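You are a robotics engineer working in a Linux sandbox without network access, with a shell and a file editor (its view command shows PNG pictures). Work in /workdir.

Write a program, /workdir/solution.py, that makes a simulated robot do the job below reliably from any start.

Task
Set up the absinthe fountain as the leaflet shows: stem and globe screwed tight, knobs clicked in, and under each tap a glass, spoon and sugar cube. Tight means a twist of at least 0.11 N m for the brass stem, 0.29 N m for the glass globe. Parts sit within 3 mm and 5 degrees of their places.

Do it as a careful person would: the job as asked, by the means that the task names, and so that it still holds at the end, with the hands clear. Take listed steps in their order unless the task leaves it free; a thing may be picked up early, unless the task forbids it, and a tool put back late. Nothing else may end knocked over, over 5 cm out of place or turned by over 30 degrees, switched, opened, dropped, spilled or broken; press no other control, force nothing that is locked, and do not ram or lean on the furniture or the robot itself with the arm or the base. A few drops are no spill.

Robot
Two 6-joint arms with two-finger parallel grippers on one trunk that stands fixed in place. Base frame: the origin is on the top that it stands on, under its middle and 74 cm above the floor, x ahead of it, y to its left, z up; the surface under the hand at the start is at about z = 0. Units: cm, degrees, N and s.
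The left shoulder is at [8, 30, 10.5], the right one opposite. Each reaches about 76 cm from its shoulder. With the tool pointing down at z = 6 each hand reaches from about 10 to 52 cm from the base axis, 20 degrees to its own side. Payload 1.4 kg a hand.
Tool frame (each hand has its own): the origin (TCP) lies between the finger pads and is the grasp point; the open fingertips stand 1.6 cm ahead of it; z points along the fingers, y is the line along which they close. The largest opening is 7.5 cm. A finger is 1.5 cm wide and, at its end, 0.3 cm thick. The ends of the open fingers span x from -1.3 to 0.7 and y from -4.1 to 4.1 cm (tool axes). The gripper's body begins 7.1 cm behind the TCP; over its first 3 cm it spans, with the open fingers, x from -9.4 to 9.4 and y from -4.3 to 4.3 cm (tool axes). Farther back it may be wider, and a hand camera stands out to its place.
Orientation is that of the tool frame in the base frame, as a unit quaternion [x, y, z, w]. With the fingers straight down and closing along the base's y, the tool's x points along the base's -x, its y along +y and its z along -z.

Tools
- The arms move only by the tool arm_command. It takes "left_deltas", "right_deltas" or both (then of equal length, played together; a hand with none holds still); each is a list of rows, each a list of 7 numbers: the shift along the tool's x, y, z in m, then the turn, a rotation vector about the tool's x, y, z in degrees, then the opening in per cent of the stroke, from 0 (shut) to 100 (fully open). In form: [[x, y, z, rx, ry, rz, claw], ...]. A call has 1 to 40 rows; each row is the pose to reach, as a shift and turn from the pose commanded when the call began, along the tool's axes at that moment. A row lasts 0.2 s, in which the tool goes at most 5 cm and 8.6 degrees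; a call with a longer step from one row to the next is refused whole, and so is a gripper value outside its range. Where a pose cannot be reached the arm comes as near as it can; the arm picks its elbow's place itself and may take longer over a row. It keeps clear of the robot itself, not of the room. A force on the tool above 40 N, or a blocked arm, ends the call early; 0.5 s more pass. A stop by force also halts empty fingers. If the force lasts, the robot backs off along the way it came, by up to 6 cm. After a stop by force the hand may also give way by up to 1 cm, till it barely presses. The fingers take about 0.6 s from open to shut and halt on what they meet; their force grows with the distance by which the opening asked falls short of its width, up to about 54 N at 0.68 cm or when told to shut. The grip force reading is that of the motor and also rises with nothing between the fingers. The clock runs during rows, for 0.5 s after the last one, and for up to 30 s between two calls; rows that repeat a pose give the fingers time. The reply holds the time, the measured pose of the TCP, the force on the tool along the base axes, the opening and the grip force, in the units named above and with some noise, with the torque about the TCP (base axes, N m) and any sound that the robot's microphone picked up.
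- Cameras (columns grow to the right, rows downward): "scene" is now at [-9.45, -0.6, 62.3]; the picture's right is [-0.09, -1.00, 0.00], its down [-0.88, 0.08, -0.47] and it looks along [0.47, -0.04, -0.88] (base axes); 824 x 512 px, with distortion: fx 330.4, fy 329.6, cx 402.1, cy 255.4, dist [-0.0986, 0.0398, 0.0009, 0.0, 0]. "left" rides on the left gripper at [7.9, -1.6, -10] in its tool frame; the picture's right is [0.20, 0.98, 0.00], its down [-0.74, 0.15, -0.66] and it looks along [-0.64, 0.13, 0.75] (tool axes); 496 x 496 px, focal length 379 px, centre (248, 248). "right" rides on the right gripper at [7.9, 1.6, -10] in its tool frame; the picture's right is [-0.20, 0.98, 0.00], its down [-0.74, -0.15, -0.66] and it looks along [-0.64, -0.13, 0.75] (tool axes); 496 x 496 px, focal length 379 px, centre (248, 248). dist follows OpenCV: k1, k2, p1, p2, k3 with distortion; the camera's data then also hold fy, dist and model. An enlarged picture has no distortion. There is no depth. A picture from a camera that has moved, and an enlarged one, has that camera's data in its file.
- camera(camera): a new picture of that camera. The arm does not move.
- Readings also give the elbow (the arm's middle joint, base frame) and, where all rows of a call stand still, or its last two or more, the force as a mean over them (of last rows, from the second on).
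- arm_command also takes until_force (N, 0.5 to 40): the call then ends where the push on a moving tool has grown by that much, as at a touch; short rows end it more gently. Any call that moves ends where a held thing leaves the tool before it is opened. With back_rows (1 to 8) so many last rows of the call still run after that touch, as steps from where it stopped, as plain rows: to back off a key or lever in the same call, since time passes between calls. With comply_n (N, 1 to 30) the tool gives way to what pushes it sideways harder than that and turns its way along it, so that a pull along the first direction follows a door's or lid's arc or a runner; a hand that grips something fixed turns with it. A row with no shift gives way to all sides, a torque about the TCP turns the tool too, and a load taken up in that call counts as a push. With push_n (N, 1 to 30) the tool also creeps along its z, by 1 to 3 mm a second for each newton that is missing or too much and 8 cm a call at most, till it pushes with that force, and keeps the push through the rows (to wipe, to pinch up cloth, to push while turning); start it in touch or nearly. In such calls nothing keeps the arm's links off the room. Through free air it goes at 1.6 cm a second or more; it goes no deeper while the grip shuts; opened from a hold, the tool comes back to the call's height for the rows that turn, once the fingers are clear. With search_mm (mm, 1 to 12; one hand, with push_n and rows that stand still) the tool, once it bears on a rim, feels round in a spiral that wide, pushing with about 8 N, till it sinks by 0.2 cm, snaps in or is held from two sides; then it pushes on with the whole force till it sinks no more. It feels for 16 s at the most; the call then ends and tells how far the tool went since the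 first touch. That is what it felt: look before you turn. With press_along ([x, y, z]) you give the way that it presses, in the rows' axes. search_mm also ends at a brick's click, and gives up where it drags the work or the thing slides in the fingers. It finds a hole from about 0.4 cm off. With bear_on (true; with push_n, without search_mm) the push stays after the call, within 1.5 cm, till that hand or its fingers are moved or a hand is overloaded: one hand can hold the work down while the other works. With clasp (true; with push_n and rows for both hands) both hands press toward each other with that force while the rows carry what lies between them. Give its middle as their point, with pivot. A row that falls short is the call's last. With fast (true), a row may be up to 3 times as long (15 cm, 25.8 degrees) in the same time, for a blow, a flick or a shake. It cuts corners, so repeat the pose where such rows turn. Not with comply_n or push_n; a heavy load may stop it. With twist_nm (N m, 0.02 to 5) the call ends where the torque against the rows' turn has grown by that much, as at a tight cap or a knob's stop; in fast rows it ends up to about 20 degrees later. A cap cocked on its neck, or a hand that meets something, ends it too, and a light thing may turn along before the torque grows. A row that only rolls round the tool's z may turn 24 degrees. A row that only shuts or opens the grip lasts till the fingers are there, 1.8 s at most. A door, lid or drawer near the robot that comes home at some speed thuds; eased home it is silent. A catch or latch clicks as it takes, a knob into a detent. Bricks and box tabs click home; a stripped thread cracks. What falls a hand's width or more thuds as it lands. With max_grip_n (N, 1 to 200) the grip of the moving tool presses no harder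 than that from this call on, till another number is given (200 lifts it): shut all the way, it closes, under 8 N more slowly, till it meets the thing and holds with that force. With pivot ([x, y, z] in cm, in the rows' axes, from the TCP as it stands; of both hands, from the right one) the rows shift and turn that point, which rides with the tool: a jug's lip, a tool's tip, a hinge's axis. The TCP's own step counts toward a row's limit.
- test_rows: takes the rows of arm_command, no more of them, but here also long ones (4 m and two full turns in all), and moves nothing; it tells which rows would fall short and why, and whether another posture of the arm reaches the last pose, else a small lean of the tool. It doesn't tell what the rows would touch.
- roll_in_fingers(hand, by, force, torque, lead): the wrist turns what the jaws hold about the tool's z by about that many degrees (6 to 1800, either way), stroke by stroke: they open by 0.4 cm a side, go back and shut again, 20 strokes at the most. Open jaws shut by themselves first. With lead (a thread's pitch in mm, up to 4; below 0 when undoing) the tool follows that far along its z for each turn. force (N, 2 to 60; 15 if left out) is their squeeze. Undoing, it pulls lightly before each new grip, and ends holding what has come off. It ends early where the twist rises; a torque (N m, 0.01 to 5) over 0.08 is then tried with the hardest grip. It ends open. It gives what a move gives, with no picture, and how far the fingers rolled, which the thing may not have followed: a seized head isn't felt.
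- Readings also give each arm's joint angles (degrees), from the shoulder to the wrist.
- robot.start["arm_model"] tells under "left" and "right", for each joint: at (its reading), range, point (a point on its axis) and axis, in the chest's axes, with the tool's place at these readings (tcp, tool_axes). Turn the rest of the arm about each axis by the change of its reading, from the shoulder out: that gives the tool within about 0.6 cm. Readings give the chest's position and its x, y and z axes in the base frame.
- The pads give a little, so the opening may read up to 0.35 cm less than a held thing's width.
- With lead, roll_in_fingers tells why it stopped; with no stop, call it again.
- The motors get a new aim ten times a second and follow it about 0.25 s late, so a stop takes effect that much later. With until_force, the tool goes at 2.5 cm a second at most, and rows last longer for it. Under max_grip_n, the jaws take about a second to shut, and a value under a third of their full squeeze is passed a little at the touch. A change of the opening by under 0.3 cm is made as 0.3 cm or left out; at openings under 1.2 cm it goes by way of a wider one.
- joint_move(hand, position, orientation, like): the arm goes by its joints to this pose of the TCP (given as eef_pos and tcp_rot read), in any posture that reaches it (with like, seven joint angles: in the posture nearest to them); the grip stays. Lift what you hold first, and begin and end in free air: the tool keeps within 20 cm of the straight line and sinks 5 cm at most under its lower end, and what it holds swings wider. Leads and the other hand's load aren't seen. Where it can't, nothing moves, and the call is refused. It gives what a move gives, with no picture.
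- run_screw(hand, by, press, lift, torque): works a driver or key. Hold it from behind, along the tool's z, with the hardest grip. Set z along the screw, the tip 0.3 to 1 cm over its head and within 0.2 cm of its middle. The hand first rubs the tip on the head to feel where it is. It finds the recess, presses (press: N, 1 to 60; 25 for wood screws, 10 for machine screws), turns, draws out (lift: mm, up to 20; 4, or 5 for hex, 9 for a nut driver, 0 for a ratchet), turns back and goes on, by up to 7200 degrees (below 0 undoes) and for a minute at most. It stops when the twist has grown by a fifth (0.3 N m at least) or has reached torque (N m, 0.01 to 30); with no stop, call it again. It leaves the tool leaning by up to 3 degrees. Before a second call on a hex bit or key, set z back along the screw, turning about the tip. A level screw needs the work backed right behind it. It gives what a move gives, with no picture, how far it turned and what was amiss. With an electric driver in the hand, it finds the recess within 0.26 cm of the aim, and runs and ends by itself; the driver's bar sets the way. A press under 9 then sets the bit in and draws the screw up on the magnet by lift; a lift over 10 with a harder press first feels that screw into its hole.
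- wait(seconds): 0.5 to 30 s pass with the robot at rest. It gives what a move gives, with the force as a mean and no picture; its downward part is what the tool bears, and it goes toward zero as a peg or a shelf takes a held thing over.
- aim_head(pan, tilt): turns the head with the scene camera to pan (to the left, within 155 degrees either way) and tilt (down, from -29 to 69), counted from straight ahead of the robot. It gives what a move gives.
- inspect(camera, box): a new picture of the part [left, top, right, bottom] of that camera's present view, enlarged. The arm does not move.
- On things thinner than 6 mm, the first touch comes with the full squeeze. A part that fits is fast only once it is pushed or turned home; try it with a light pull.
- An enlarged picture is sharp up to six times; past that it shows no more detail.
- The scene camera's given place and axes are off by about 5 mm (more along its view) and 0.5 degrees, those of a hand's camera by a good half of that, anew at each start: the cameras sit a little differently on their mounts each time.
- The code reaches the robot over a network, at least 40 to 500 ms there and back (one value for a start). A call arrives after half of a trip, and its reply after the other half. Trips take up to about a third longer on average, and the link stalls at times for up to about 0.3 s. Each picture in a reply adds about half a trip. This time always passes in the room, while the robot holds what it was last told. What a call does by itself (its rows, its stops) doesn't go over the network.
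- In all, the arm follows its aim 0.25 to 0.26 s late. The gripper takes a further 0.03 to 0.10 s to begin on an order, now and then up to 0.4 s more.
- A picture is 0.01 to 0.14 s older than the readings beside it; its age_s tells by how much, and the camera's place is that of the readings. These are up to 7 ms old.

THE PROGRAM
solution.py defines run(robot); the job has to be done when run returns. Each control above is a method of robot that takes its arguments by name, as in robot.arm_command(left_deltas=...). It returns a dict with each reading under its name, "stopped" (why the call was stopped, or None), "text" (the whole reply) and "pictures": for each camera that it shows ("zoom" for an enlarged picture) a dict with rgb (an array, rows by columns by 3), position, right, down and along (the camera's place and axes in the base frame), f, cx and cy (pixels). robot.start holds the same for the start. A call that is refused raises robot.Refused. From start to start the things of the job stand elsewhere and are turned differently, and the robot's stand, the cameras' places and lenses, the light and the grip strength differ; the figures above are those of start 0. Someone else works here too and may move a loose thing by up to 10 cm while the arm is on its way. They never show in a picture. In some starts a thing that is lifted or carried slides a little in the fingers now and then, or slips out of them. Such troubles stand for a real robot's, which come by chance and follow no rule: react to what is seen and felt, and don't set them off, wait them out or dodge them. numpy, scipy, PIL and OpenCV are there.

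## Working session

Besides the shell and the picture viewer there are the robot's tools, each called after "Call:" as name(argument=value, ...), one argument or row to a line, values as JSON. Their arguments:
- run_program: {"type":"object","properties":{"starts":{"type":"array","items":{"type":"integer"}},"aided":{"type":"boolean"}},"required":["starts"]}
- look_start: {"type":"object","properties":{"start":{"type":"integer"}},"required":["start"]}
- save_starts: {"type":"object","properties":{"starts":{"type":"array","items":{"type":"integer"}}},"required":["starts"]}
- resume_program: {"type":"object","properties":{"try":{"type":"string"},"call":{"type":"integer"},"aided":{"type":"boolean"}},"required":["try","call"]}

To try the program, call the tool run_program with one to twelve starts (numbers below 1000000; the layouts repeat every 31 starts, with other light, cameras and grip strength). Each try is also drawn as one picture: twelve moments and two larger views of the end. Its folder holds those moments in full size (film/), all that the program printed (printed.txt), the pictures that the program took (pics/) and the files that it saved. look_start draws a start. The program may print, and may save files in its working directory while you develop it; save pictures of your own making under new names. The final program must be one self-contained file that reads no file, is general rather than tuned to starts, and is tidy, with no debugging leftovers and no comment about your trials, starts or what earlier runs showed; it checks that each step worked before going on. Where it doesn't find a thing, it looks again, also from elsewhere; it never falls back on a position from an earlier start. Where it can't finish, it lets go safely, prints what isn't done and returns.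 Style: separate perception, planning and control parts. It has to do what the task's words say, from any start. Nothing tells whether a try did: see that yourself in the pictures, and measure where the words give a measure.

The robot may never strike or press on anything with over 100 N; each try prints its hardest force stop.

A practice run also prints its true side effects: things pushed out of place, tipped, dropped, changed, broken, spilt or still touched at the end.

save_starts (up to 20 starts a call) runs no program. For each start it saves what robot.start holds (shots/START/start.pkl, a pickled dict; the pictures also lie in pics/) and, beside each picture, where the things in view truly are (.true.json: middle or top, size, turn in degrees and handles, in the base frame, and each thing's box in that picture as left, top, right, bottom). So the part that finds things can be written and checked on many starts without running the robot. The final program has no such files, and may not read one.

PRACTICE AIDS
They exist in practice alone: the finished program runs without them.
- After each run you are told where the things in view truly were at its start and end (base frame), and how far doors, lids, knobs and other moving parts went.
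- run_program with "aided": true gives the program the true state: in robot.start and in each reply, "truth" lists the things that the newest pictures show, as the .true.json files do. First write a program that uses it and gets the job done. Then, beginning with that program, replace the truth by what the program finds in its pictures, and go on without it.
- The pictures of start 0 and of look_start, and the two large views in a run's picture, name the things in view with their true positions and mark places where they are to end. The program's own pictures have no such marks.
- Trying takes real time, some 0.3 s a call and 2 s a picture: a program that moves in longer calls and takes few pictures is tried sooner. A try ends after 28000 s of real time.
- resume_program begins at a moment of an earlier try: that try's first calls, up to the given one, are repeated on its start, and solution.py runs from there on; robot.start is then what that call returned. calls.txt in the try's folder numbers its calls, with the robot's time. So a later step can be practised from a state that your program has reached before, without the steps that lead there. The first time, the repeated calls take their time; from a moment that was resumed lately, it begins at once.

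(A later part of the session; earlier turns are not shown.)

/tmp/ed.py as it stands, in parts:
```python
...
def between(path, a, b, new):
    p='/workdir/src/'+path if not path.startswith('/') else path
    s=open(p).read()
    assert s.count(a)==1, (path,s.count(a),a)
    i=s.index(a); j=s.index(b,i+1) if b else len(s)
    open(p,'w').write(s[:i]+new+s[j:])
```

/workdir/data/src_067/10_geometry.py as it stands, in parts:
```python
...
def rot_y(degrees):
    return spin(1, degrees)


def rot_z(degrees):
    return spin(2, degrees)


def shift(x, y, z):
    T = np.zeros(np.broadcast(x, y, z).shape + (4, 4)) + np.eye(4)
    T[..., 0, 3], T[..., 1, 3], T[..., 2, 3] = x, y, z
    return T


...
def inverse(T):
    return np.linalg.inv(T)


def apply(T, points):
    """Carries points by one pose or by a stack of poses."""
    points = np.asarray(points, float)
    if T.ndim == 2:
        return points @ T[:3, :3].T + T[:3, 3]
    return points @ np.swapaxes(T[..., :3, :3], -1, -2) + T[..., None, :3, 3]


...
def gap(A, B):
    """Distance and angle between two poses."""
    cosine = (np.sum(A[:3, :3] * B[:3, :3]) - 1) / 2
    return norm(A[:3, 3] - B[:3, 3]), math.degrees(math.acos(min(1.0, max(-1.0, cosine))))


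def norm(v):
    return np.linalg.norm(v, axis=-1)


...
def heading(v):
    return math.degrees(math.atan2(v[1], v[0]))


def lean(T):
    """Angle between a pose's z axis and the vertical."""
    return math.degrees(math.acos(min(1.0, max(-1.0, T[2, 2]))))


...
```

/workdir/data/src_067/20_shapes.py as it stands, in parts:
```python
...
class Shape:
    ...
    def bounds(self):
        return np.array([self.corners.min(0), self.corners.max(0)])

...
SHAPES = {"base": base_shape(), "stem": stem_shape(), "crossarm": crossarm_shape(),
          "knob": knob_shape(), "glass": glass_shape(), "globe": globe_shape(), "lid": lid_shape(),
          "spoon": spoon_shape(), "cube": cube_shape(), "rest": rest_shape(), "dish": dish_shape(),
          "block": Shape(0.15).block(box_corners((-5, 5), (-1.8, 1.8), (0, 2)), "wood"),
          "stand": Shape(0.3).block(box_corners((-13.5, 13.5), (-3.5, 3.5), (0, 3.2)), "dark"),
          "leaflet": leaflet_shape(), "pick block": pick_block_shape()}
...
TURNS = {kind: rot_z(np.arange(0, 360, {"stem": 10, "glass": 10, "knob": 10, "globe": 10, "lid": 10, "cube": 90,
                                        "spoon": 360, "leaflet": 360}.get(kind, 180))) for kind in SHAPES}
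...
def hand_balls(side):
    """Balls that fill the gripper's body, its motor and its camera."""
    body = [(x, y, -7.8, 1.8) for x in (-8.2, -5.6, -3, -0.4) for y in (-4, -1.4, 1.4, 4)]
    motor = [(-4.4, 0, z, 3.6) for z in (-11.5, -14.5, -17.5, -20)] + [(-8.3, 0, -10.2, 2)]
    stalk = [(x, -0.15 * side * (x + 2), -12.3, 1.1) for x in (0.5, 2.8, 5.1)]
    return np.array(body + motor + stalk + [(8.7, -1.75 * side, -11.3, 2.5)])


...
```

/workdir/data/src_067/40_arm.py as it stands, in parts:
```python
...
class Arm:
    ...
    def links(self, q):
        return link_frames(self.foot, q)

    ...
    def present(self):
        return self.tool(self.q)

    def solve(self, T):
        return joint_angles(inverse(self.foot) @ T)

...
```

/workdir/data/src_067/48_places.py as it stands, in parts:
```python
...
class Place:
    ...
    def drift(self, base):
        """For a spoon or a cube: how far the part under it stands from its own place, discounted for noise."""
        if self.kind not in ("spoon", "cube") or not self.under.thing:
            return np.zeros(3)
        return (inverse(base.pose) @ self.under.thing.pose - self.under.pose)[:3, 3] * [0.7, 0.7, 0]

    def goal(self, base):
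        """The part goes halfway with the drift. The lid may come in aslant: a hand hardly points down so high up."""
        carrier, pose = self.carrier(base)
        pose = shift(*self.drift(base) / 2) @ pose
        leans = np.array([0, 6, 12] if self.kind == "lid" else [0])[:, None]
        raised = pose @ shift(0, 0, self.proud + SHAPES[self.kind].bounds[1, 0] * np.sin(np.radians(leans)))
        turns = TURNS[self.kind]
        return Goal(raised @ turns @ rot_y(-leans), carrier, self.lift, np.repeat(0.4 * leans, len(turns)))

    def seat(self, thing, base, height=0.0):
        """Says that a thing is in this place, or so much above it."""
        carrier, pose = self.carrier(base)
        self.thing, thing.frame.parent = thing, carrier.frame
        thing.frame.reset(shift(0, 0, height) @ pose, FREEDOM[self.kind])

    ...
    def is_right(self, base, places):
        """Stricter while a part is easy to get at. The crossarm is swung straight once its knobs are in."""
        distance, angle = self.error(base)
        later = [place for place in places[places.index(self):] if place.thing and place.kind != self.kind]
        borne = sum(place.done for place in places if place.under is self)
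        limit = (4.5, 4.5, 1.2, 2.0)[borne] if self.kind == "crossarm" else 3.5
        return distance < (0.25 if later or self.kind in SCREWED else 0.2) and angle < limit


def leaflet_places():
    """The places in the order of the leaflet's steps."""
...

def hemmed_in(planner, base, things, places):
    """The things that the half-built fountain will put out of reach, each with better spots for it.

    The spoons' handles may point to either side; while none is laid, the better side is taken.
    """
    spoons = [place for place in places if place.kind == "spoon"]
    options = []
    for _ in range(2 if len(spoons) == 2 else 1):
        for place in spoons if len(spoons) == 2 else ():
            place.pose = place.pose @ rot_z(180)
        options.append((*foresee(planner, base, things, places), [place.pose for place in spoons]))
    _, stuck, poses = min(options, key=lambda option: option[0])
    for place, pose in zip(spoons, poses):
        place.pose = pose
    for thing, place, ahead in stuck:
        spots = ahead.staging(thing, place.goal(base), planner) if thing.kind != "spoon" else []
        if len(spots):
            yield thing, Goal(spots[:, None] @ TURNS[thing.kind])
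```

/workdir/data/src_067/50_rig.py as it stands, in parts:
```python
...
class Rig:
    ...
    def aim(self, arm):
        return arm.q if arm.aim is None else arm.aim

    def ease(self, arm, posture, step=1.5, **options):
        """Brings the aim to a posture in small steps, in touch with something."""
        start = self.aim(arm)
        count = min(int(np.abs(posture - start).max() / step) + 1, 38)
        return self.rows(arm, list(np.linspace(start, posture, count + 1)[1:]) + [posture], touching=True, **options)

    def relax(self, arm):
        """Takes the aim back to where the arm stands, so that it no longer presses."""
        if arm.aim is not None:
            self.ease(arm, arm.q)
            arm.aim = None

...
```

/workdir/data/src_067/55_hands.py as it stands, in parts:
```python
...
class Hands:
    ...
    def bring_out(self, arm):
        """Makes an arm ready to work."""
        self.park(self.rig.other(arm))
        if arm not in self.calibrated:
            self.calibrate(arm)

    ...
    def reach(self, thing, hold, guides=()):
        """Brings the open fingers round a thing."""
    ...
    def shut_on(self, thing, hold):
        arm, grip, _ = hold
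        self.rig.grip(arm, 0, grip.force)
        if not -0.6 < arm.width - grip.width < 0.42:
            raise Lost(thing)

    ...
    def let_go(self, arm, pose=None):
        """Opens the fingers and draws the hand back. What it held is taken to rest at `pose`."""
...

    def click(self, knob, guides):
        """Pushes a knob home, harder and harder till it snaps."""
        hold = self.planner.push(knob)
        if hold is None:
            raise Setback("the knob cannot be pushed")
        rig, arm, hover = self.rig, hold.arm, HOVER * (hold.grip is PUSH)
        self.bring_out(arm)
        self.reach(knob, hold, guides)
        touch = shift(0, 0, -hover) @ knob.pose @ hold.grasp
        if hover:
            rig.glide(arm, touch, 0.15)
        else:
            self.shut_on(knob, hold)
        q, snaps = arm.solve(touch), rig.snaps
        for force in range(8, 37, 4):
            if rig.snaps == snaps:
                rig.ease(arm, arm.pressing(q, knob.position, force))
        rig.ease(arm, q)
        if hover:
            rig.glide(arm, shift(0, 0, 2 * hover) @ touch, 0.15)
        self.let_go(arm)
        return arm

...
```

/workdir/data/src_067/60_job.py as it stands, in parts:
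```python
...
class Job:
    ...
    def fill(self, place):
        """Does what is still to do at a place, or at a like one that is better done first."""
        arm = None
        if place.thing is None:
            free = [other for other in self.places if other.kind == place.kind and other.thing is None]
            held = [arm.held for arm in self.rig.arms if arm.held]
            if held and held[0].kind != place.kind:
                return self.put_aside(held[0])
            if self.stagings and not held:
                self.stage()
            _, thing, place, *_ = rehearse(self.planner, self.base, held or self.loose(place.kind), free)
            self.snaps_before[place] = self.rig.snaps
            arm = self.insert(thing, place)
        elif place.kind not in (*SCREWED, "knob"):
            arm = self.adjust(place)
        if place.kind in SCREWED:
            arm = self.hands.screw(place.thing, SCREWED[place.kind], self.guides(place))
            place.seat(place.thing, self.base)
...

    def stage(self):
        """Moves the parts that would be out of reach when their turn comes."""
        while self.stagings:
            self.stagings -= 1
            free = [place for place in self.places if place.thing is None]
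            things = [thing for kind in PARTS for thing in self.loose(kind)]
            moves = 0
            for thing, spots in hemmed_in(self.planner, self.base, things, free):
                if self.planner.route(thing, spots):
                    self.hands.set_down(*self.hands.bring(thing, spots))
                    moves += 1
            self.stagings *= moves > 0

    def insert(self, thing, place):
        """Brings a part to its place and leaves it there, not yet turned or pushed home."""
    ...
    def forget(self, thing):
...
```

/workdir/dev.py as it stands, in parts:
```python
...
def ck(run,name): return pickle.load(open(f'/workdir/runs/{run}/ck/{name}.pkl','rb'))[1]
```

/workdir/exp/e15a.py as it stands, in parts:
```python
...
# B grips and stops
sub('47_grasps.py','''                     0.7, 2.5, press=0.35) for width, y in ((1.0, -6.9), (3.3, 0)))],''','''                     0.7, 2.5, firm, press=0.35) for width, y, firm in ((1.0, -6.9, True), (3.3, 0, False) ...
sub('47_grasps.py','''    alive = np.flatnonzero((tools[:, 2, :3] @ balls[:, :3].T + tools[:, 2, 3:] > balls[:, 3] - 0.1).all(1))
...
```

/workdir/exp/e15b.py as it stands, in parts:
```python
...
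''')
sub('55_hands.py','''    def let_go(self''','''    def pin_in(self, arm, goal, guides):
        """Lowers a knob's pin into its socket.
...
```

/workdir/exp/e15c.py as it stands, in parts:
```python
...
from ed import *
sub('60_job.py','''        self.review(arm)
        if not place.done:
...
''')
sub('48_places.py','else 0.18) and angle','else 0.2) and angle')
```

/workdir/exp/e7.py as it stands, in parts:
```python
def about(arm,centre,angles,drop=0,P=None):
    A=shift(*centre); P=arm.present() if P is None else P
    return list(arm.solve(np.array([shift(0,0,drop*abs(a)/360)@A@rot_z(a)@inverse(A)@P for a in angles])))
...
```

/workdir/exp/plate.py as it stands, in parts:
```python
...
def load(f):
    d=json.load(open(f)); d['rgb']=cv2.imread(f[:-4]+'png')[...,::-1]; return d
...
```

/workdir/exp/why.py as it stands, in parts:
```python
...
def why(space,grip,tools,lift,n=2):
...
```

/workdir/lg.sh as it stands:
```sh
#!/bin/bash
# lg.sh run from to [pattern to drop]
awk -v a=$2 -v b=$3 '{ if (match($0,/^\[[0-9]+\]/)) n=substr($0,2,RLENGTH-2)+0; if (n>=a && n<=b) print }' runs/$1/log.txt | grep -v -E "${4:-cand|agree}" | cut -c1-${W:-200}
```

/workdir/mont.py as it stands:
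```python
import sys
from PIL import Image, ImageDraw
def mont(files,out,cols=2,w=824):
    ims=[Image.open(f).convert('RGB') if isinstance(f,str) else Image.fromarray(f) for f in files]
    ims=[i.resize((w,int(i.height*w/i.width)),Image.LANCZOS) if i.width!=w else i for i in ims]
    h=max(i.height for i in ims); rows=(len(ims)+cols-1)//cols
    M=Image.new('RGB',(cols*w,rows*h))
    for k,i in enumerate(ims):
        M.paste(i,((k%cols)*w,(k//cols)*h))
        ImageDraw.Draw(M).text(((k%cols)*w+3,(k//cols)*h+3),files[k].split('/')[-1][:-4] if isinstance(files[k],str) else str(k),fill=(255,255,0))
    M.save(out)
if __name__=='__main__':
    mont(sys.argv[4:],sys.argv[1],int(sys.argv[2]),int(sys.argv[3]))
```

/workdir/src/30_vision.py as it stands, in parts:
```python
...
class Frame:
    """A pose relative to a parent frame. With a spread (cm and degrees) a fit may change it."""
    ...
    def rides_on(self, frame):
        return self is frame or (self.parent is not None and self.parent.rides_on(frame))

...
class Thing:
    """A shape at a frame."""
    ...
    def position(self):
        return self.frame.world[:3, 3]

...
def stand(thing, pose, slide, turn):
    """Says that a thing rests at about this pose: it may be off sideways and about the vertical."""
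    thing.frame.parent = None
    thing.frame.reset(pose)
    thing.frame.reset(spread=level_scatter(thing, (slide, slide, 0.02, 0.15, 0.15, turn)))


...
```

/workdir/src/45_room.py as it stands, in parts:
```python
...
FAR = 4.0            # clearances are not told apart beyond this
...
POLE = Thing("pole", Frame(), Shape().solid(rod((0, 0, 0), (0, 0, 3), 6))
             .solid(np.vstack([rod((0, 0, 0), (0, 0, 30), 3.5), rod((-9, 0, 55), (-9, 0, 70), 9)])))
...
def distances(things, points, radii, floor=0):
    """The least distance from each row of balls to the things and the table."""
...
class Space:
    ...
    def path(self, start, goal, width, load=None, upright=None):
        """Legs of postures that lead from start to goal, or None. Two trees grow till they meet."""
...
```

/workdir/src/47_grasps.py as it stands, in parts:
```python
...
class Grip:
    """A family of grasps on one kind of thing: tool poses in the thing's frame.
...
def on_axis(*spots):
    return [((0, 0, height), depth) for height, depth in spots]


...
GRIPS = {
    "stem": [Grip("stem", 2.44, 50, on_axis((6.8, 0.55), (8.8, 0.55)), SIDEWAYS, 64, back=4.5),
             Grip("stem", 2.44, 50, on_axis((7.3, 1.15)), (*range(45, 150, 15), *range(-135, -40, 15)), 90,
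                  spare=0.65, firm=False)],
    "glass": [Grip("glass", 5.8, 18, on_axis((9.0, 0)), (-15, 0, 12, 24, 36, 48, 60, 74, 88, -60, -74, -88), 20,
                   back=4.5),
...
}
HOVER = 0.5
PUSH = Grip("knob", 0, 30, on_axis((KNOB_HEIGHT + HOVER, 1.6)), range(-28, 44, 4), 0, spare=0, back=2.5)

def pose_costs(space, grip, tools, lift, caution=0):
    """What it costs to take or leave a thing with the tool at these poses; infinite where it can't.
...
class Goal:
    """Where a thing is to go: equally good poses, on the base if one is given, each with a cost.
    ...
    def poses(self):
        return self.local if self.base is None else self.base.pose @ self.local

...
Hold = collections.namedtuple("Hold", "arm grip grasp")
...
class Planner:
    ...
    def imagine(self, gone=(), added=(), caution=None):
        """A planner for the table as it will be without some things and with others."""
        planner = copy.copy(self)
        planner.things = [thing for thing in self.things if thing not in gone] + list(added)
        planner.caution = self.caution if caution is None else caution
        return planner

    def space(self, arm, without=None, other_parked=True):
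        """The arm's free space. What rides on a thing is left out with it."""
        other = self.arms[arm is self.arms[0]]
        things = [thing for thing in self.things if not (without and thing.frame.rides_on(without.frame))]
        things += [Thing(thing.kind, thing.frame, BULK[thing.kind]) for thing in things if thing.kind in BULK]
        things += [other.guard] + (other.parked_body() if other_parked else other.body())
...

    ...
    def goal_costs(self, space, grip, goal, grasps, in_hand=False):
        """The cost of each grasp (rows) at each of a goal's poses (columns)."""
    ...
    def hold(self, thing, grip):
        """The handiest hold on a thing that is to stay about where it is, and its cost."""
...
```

```bash
cd /workdir && cat > /tmp/e.py <<'E'
import sys; sys.path.insert(0,'exp'); from ed import *
sub('48_places.py','''        borne = sum(place.done for place in places if place.under is self)
        limit = (4.5, 4.5, 1.2, 2.0)[borne] if self.kind == "crossarm" else 3.5
''','''        limit = (4.5, 4.5, 0.9, 1.5, 2.0)[sum(place.done for place in later)] if self.kind == "crossarm" else 3.5
''')
sub('47_grasps.py','''HOVER = 0.5
''','''DRAG = Grip("stem", 3.1, 50, on_axis((0.8, 0.9)), (30, 38, 46, 54), 46)
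HOVER = 0.5
''')
sub('48_places.py','''def hemmed_in(''','''def workable(planner, pose, places):
    """Whether hands could bring parts to the free places with the base at this pose and nothing else about."""
    base = Thing("base", Frame(pose))
    planner = planner.imagine(planner.things, [base])
    for place in places:
        grip, goal = GRIPS[place.kind][0], Goal(pose @ place.raised(place.pose), None, place.lift)
        costs = (planner.goal_costs(planner.space(arm), grip, goal, grip.poses[:, 0]) for arm in planner.arms)
        if not (place.thing or place.kind == "spoon" or any(np.isfinite(each).any() for each in costs)):
            return False
        planner = planner.imagine(added=[Thing(place.kind, Frame(pose @ place.pose))])
    return True


def way_into_reach(planner, base, stem, places):
    """The shortest drag of the base that makes its places workable: a hold on the stem and a shift, or None."""
    others = [thing for thing in planner.things if not thing.frame.rides_on(base.frame)]
    others += [POLE] + [arm.guard for arm in planner.arms]
    grasps = DRAG.poses.reshape(-1, 4, 4)
    for distance, way in itertools.product((3, 4.5, 7, 10), rot_z(range(0, 360, 30))[:, :3, 0]):
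        steps = shift(*np.outer(way, np.linspace(0, distance, 5)[1:]))
        swept = apply(steps @ base.pose, base.shape.skin)
        if (distances(others, swept, np.zeros(swept.shape[1]), -FAR).min() > 1
                and workable(planner.imagine(caution=1), steps[-1] @ base.pose, places)):
            costs = np.array([pose_costs(planner.space(arm, stem), DRAG, stem.pose @ grasps, 0.4)
                              + pose_costs(planner.space(arm, base), DRAG, steps[-1] @ stem.pose @ grasps, 0.4)
                              for arm in planner.arms])
            arm, grasp = np.unravel_index(costs.argmin(), costs.shape)
            if np.isfinite(costs.min()):
                return Hold(planner.arms[arm], DRAG, grasps[grasp]), steps[-1]
    return None


def hemmed_in(''')
between('48_places.py','    def goal(self, base):','    def seat(','''    def leans(self):
        """The lid may come in aslant: a hand hardly points down so high up."""
        return np.array([0, 6, 12] if self.kind == "lid" else [0])[:, None]

    def raised(self, pose):
        """The poses in which the part may be let go over a pose."""
        heights = self.proud + SHAPES[self.kind].bounds[1, 0] * np.sin(np.radians(self.leans()))
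        return pose @ shift(0, 0, heights) @ TURNS[self.kind] @ rot_y(-self.leans())

    def goal(self, base):
        """The part goes halfway with the drift."""
        carrier, pose = self.carrier(base)
        return Goal(self.raised(shift(*self.drift(base) / 2) @ pose), carrier, self.lift,
                    np.repeat(0.4 * self.leans(), len(TURNS[self.kind])))

''')
sub('55_hands.py','''    def click(self, knob, guides):''','''    def drag(self, stem, hold, move):
        """Drags the base over the table by the foot of its stem."""
        rig, arm = self.rig, hold.arm
        self.bring_out(arm)
        self.reach(stem, hold, [self.base])
        self.shut_on(stem, hold)
        start = arm.present()
        target = move @ start
        for _ in range(12):
            if norm((target - arm.present())[:2, 3]) > 0.4:
                lag = arm.solve(target) - arm.q
                rig.ease(arm, rig.aim(arm) + lag * min(0.7, 2 / gap(arm.present(), target)[0]), 0.5)
        rig.relax(arm)
        stand(self.base, shift(*(arm.present() - start)[:2, 3], 0) @ self.base.pose, 0.01, 0.03)
        self.let_go(arm)

    def click(self, knob, guides):''')
sub('60_job.py','''            if self.stagings and not held:
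''','''            if not held and self.move_base():
                return
            if self.stagings and not held:
''')
sub('60_job.py','''    def stage(self):''','''    def move_base(self):
        """Whether the base had been put where the arms cannot finish, and was dragged from there by the stem."""
        planner, stem = self.planner, self.places[0]
        if not stem.done or workable(planner.imagine(caution=-0.5), self.base.pose, self.places):
            return False
        way = way_into_reach(planner, self.base, stem.thing, self.places)
        if way:
            stem.done = False
            self.hands.drag(stem.thing, *way)
            self.forget(self.base)
        return bool(way)

    def stage(self):''')
E
python /tmp/e.py; cat > exp/s8.py <<'E'
from dev import *
print(DRAG.poses.shape,DRAG.costs)
seen={}
for run in sorted(glob.glob('runs/0[56]*_start*'),reverse=True):
    s=int(run.split('start')[1])
    if s%31 in seen and s!=106: continue
    for f in sorted(glob.glob(run+'/ck/*.pkl')):
        try: J=pickle.load(open(f,'rb'))[1]
        except Exception as e: continue
        if J.places[0].done:
            P=J.planner; t0=time.time()
            for a in P.arms: a.mishaps=[]; a.snags=[]
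            pl=leaflet_places(); pl[0].thing=J.places[0].thing
            for a,b in zip(pl,J.places): a.pose=b.pose
            c=next((c for c in (1,0.5,0,-0.5,-1) if workable(P.imagine(caution=c),J.base.pose,pl)),None)
            if s!=106: seen[s%31]=1
            print(s%31,s,J.base.position[:2].round(1),round(heading(J.base.pose[:3,0])),'caution',c,'%.1fs'%(time.time()-t0),flush=True)
            if c is None:
                w=way_into_reach(P,J.base,pl[0].thing,pl); print(f,w and (w[0].arm.name,180-lean(w[0].grasp),w[0].arm.solve(pl[0].thing.pose@w[0].grasp),w[1][:3,3]),time.time()-t0)
            break
print(sorted(set(range(31))-set(seen)))
E
./py exp/s8.py
```

```text
(0,) []
22 115 [31.8 -4.1] 91 caution 1 0.4s
21 114 [ 28.3 -17.2] 62 caution 1 0.3s
20 113 [22.9 -0.3] 96 caution 1 0.3s
19 112 [ 32.8 -16.4] 84 caution 1 0.3s
18 111 [26.8 -1.2] 92 caution 1 0.3s
17 110 [ 33.5 -30.1] 89 caution 1 0.3s
16 109 [24.5 -9.2] 159 caution 1 0.5s
15 108 [32.6 -9.7] 90 caution 1 0.5s
11 135 [ 23.3 -50.4] 0 caution 1 0.3s
10 134 [31.8  2.2] 95 caution 1 0.4s
8 132 [32.9 11. ] 91 caution 1 0.3s
7 131 [ 33.1 -19.1] 90 caution 1 0.3s
13 106 [18.7 26.6] 88 caution None 0.4sTraceback (most recent call last):
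  File "/workdir/exp/s8.py", line 19, in <module>
    w=way_into_reach(P,J.base,pl[0].thing,pl); print(f,w and (w[0].arm.name,180-lean(w[0].grasp),w[0].arm.solve(pl[0].thing.pose@w[0].grasp),w[1][:3,3]),time.time()-t0)
  File "/workdir/src/48_places.py", line 150, in way_into_reach
    arm, grasp = np.unravel_index(costs.argmin(), costs.shape)
                                  ~~~~~~~~~~~~^^
ValueError: attempt to get argmin of an empty sequence
```

```bash
cd /workdir && cat > /tmp/e.py <<'E'
import sys; sys.path.insert(0,'exp'); from ed import *
sub('47_grasps.py','DRAG = Grip("stem", 3.1, 50, on_axis((0.8, 0.9)), (30, 38, 46, 54), 46)','DRAG = Grip("stem", 2.2, 50, on_axis((3.2, 0.55)), (48, 54, 60, 66), 60)')
sub('55_hands.py','"""Drags the base over the table by the foot of its stem."""','"""Drags the base over the table by its stem, held low so that it does not tip."""')
E
python /tmp/e.py; ./py exp/s8.py
```

```text
(2, 36, 4, 4) [0.07 0.24]
22 115 [31.8 -4.1] 91 caution 1 0.5s
21 114 [ 28.3 -17.2] 62 caution 1 0.4s
20 113 [22.9 -0.3] 96 caution 1 0.5s
19 112 [ 32.8 -16.4] 84 caution 1 0.4s
18 111 [26.8 -1.2] 92 caution 1 0.5s
17 110 [ 33.5 -30.1] 89 caution 1 0.4s
16 109 [24.5 -9.2] 159 caution 1 0.5s
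15 108 [32.6 -9.7] 90 caution 1 0.4s
11 135 [ 23.3 -50.4] 0 caution 1 0.4s
10 134 [31.8  2.2] 95 caution 1 0.5s
8 132 [32.9 11. ] 91 caution 1 0.4s
7 131 [ 33.1 -19.1] 90 caution 1 0.3s
13 106 [18.7 26.6] 88 caution None 0.4s
runs/066_start106/ck/0219.pkl ('right', 60.000000000000014, array([80.  , 31.76, 94.24, -5.35, 10.38,  6.03]), array([ 1.5, -2.6,  0. ])) 0.9881343841552734
12 105 [22.3 -4.7] 179 caution 1 0.3s
6 99 [30.6 17.4] 86 caution 1 0.3s
9 102 [14.8  2.5] 92 caution 1 0.3s
5 98 [31.2 24.3] 86 caution 1 0.3s
4 97 [20.4 -7.6] 109 caution 1 0.3s
3 96 [33.2 -5.6] 92 caution 1 0.4s
2 95 [31.4 10.7] 86 caution 1 0.4s
1 94 [24.3 -1.2] 87 caution 1 0.4s
0 93 [ 23.6 -11.4] 123 caution 1 0.3s
30 30 [30.8 -6. ] 96 caution 1 0.5s
29 29 [ 22.  -15.6] 110 caution 1 0.4s
28 28 [32.9 -7.3] 92 caution 1 0.5s
27 27 [24.2  0.1] 164 caution 1 0.5s
24 55 [31.6 21.8] 91 caution 1 0.4s
26 26 [16.4  1.6] 74 caution 1 0.4s
25 25 [22.8 10.1] 169 caution 1 0.4s
23 23 [ 27.1 -19. ] 105 caution 1 0.3s
14 14 [33.6  4.4] 89 caution 1 0.3s
13 13 [18.6 20.2] 89 caution None 0.4s
runs/050_start13/ck/0171.pkl ('right', 60.000000000000014, array([ 78.22,  19.22, 112.6 , -11.05,   8.35,   4.76]), array([3., 0., 0.])) 0.7160234451293945
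[]
```

```bash
cd /workdir && cat > exp/s9.py <<'E'
from dev import *
from why import why
J=ck('050_start13','0171'); P=J.planner
for a in P.arms: a.mishaps=[]; a.snags=[]
print([round(heading(p.pose[:3,0])) for p in J.places], [len(f.shape.solids) for f in P.fences])
for c in (1,0,-1):
  planner=P.imagine(P.things,[Thing('base',Frame(J.base.pose))],c); pose=J.base.pose; out=[]
  for place,o in zip(leaflet_places(),J.places):
    place.pose=o.pose
    grip, goal = GRIPS[place.kind][0], Goal(pose @ place.raised(place.pose), None, place.lift)
    n=[int(np.isfinite(planner.goal_costs(planner.space(arm), grip, goal, grip.poses[:, 0])).sum()) for arm in planner.arms]
    out.append((place.kind,n))
    if not sum(n) and c==-1:
        for arm in P.arms: why(planner.space(arm),grip,goal.poses@grip.poses[:,0][:,None],goal.lift)
    planner = planner.imagine(added=[Thing(place.kind, Frame(pose @ place.pose))])
  print(c,out)
E
./py exp/s9.py
```

```text
[0, 0, 0, 0, 0, 0, 0, 0, 0, 0, 0, 0] [1, 1, 1, 1, 1, 1]
1 [('stem', [0, 74]), ('glass', [56, 59]), ('glass', [2, 0]), ('spoon', [5, 3]), ('spoon', [3, 0]), ('cube', [16, 12]), ('cube', [0, 0]), ('crossarm', [0, 16]), ('knob', [5, 92]), ('knob', [0, 22]), ('globe', [0, 26]), ('lid', [0, 31])]
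0 [('stem', [0, 77]), ('glass', [68, 70]), ('glass', [5, 0]), ('spoon', [5, 3]), ('spoon', [3, 0]), ('cube', [16, 12]), ('cube', [0, 0]), ('crossarm', [0, 17]), ('knob', [10, 93]), ('knob', [0, 24]), ('globe', [0, 27]), ('lid', [0, 33])]
     left (11, 3) room 3.2 [-0.23  0.37  0.52  0.17  0.08] [  0. -33. 122.  79.   0.   1.] own -0.23 []
     left (2, 3) room 3.8 [-0.32  0.29  0.45  0.08 -0.01] [  0. -33. 123.  79.   0.   1.] own -0.32 []
     right (15, 0) room 25.0 [ 0.15  1.03 -0.36  0.21  0.81] [ 75.  36.  63.  30. -11.  -9.] own 3.50 [(-0.4, 'stem'), (0.2, 'cube')]
     right (6, 0) room 24.9 [ 0.07  1.14 -0.4   0.24  0.63] [ 75.  36.  63.  30. -11.  -9.] own 3.50 [(-0.4, 'stem'), (0.2, 'cube')]
-1 [('stem', [0, 79]), ('glass', [79, 78]), ('glass', [17, 0]), ('spoon', [6, 4]), ('spoon', [3, 0]), ('cube', [23, 13]), ('cube', [0, 0]), ('crossarm', [3, 17]), ('knob', [13, 95]), ('knob', [0, 34]), ('globe', [0, 27]), ('lid', [0, 38])]
```

```bash
cd /workdir && ls -d runs/*start13 runs/*start44 2>/dev/null; cat runs/050_start13/printed.txt | cut -c1-200 | head -30; grep -n "take cube\|carry.*goal\[1[89]" runs/050_start13/log.txt runs/066_start106/log.txt | cut -c1-150
```

```text
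runs/011_start13
runs/049_start13
runs/050_start13
stem@171 glass@226 glass@248 spoon@282 spoon@317 cube@339 cube@365 crossarm@416 [511] examine glass
[518]   -> True [0.12 0.06] [ 0.   -0.13 -0.05]t0
knob@518 knob@581 globe@742 lid@811 [813] examine crossarm
[813]   -> False [0.25 1.1 ] [ 0.   -0.1  -0.05]1.0t0
[813] examine globe
[819]   -> True [0.22 0.43] [ 0.    0.   -0.05]t0
crossarm@864 [866] examine globe
[872]   -> True [0.23 0.54] [ 0.    0.   -0.05]t0
The fountain is set up.

END calls 873 real 1473s cpu 232s sim 1657.0
runs/050_start13/log.txt:107:[66] carry right goal[18.8 20.3  4.4]
runs/050_start13/log.txt:202:[210] carry left goal[18.4 10.4  2.1]
runs/050_start13/log.txt:238:[236] carry left goal[18.9 29.9  2.1]
runs/050_start13/log.txt:278:[261] carry left goal[18.4 10.3 12.2]
runs/050_start13/log.txt:327:[296] carry left goal[18.8 29.9 12.2]
runs/050_start13/log.txt:372:[317] take cube[38.9 28.5  1.2] left tilt 12 at [0.  0.2 2.1]
runs/050_start13/log.txt:380:[326] carry left goal[18.8 29.9 12.4]
runs/050_start13/log.txt:425:[339] take cube[40.1 24.3  1.2] left tilt 34 at [-0.7  0.   2.2]
runs/050_start13/log.txt:433:[352] carry left goal[18.4 10.3 12.4]
runs/050_start13/log.txt:492:[378] carry right goal[18.6 20.2 16.3]
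runs/050_start13/log.txt:585:[456] carry right goal[18.4 12.7 17.5]
runs/050_start13/log.txt:689:[532] carry right goal[18.6 27.8 17.3]
runs/050_start13/log.txt:812:[628] carry right goal[18.6 20.1 19.5]
runs/050_start13/log.txt:958:[786] carry right goal[18.6 20.2 30. ]
runs/066_start106/log.txt:131:[75] carry right goal[18.7 26.7  4.4]
runs/066_start106/log.txt:298:[262] carry left goal[18.3 16.8  2.1]
runs/066_start106/log.txt:364:[292] carry left goal[19.  36.4  2.1]
runs/066_start106/log.txt:437:[325] carry right goal[18.3 16.9 12.2]
runs/066_start106/log.txt:475:[353] carry left goal[19.  36.4 12.2]
runs/066_start106/log.txt:559:[383] carry left goal[18.3 16.9 12.2]
runs/066_start106/log.txt:637:[404] take cube[39.  29.6  1.2] left tilt 12 at [0.  0.3 2.4]
runs/066_start106/log.txt:650:[417] carry left goal[18.3 16.9 12.4]
runs/066_start106/log.txt:736:[438] take cube[40.2 25.3  1.2] left tilt 12 at [0.  0.3 2.4]
runs/066_start106/log.txt:749:[452] carry left goal[19.  36.5 12.4]
```

```bash
cd /workdir && cat > exp/s5.py <<'E'
from dev import *
J=ck('067_start111','0062x')
rows=[]
for run in sorted(glob.glob('runs/0*_start*')):
    try: f=open(run+'/moves.pkl','rb')
    except: continue
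    while True:
        try: n,name,held,_,q0,ps,q1,F=pickle.load(f)
        except Exception: break
        a=J.rig.arms[name=='right']; fr=a.links(q1); b=hand_balls(a.side); M=inverse(fr[1])@fr[-1]; p=apply(M,b[:,:3]); d=p.copy(); d[:,2]-=d[:,2].clip(0,26.4); g=norm(d)-b[:,3]-4.1
        if g.min()<1.7: rows.append((g.min(),run[5:],n,name,p[g.argmin()].round(1),F,q1.round(),(q1-ps[-1]).round(1)))
seen=set()
for r in sorted(rows,key=lambda r:r[0]):
    if (r[1],r[2]//6) not in seen: seen.add((r[1],r[2]//6)); print('%.2f'%r[0],*r[1:])
E
./py exp/s5.py | head -40; W=190 ./lg.sh 050_start13 326 339 'revise|agree' | head -20;  W=190 ./lg.sh 067_start111 512 536 'revise|agree' | tail -22
```

```text
0.10 067_start111 528 right [5.7 3.5 7.8] [-0.1, -0.7, -0.9] [ 15.  14. 131.  72.   5.  10.] [ 0.2  1.4  2.  -3.8  0.8  0.3]
0.31 067_start111 527 right [5.9 3.5 7.3] [4.9, 1.9, 9.6] [ 15.  17. 131.  70.   4.  10.] [-0.1  0.3  0.6 -0.3 -0.9  0.1]
0.34 067_start111 63 right [6.2 3.2 7.9] [1.4, -0.3, 1.5] [ 14.  17. 129.  72.   5.   9.] [ 0.1 -0.1 -0.   0.1  0.5  0.3]
0.42 058_start26 456 right [6.1 3.4 6.9] [0.6, -0.3, 0.4] [ 39.  11. 131.  67.  -3.   6.] [ 0.   0.  -0.1  0.  -0.1  0.1]
0.45 067_start111 59 right [6.4 3.  7.8] [8.6, 3.0, 11.6] [ 14.  17. 129.  71.   6.   8.] [-0.1 -0.4 -0.4  1.  -0.3 -0.2]
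0.78 067_start111 521 right [6.5 3.4 8.8] [1.1, -0.1, -1.0] [ 15.  17. 127.  74.   6.  10.] [ 0.1  0.1  0.1  0.7  0.5 -0.1]
0.83 058_start26 455 right [6.7 3.3 8.5] [1.2, 0.8, 0.6] [ 39.  11. 128.  72.  -3.   6.] [ 0.1  0.4 -0.4  0.7  0.1 -0.2]
1.09 061_start100 61 right [ 6.4 -4.2 -0.8] [-0.2, -0.2, 1.0] [-41. -23. 141.  46. -10. -31.] [-0.1  0.  -0.1  0.2 -0.   0.3]
1.38 061_start100 66 right [ 6.3 -4.1 -2.6] [1.0, -0.5, 0.1] [-39. -20. 144.  39.  -9. -30.] [ 0.1 -0.8 -0.2  0.   0.2  0.2]
1.57 066_start134 588 right [ 7.5 -3.2  0. ] [0.7, 0.8, -0.1] [ 30. -20. 137.  46.  -8. -25.] [ 0.3  0.2 -0.4  0.7  0.3  0.5]
1.63 061_start100 58 right [ 6.8 -4.6  0.9] [0.6, -0.4, 0.3] [-42. -26. 138.  52. -11. -33.] [-0.8 -0.6 -0.1  0.2 -0.8 -0.7]
1.64 061_start103 616 right [ 7.4 -3.4 -1.3] [0.5, -0.8, 0.8] [ 30. -19. 140.  42.  -8. -26.] [-0.   0.  -0.3  0.5  0.1  0.3]
[326]    fit 0.1s cube 0.00/0.71 mv 0.13,1.3; tool [ 0.  0.  0. -0. -0. -0.]
[326] carry left goal[18.8 29.9 12.4]
[327] line_up left goal[18.8 29.9 12.4] 0.70 
[329]    fit 0.7s base 0.57/0.78 mv 0.01,0.2; stem 0.75/0.69 mv 0.05,0.3; spoon 0.59/0.72 mv 0.03,0.2; cube 0.61/0.65 mv 0.23,0.8; tool [ 0.04  0.07  0.01  0.17 -0.39  0.16]
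[334]    fit 0.8s base 0.56/0.80 mv 0.01,0.0; stem 0.74/0.68 mv 0.02,0.0; spoon 0.58/0.70 mv 0.01,0.0; cube 0.55/0.69 mv 0.23,0.6; tool [ 0.04  0.06 -0.    0.12 -0.2  -0.08]
[334] lower left goal[18.8 30.  12.4] 0.10
[335] let_go left
[339]    fit 1.3s base 0.75/0.82 mv 0.02,0.0; stem 0.69/0.71 mv 0.06,0.0; glass 0.64/0.00 mv 0.02,0.0; glass 0.63/0.64 mv 0.04,0.1; spoon 0.81/0.00 mv 0.07,0.0; spoon 0.65/0.73 mv 0.04,0.1; 
[339]
        REVIEW
        stem [ 0.06 -0.02  0.03]0.4 TRUE [0.   0.   0.05]t0
        glass [ 0.03 -0.03  0.  ]0.3 TRUE [-0.    0.03 -0.05]t0
        glass [ 0.07 -0.12  0.  ]0.2 TRUE [ 0.   -0.13 -0.05]t0
        spoon [-0.02 -0.08  0.03]0.2 TRUE [-0.16  0.    0.03]0.0t0
        spoon [-0.08  0.05  0.03]0.4 TRUE [-0.16  0.04  0.03]0.0t0
        cube [0.02 0.03 0.  ]2.6 TRUE [-0.1   0.07  0.03]0.0t0
[339] == PLACE cube cpu 104
[339] park right
[339] take cube[40.1 24.3  1.2] left tilt 34 at [-0.7  0.   2.2]
[339] reach cube[40.1 24.3  1.2] left tilt 34 at [-0.7  0.   2.2] 
        spoon [-0.05 -0.01  0.02]0.3
        spoon [-0.02  0.1   0.02]0.4
        cube [-0.1   0.08  0.  ]1.2
        cube [-0.11  0.09 -0.  ]0.5
        crossarm [-0.01  0.09  0.08]1.2
        knob [-0.01  0.25  0.09]0.0
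[512] == PLACE knob cpu 238
[514]    cand globe 0.39 [45.4 30.3  5.6]
[514] park left
[515] take knob[ 14.8 -29.1   0.9] right tilt 54 at [-1.   0.2  3.5]
[515] reach knob[ 14.8 -29.1   0.9] right tilt 54 at [-1.   0.2  3.5] 
[520]    fit 0.6s knob 0.76/0.83 mv 0.81,1.1; tool [-0.07 -0.05 -0.06  0.01 -0.27  0.1 ]
[527]    width 1.63
[528]       OFF [-0.13 -0.22 -1.44] dq [ 0.2  1.4  2.  -3.8  0.8  0.3] knob
[531]    fit 0.1s knob 0.84 mv 0.46,5.2;
[531]    fit 0.5s knob 0.63/0.84 mv 0.04,0.6; tool [-0.01  0.01 -0.   -0.06 -0.05  0.1 ]
[531] carry right goal[27.1 -8.8 17.3]
[532] pin_in right goal[27.1 -8.8 17.3] 
[532] line_up right goal[27.1 -8.8 17.3] 1.70  0.05
[536]    fit 0.1s knob 0.83 mv 0.13,0.1;
[536]    fit 0.8s base 0.00/0.00 mv 0.00,0.1; stem 0.59/0.69 mv 0.01,0.2; crossarm 0.66/0.66 mv 0.07,0.3; knob 0.00/0.83 mv 0.15,0.1; tool [-0.   -0.07  0.04 -0.02  0.02 -0.17]
[536]    fit 0.7s base 0.00/0.00 mv 0.01,0.1; stem 0.70/0.60 mv 0.01,0.2; crossarm 0.66/0.66 mv 0.06,0.3; knob 0.82/0.54 mv 0.09,1.3; tool [-0.   -0.06  0.04  0.05 -0.   -0.16]
```

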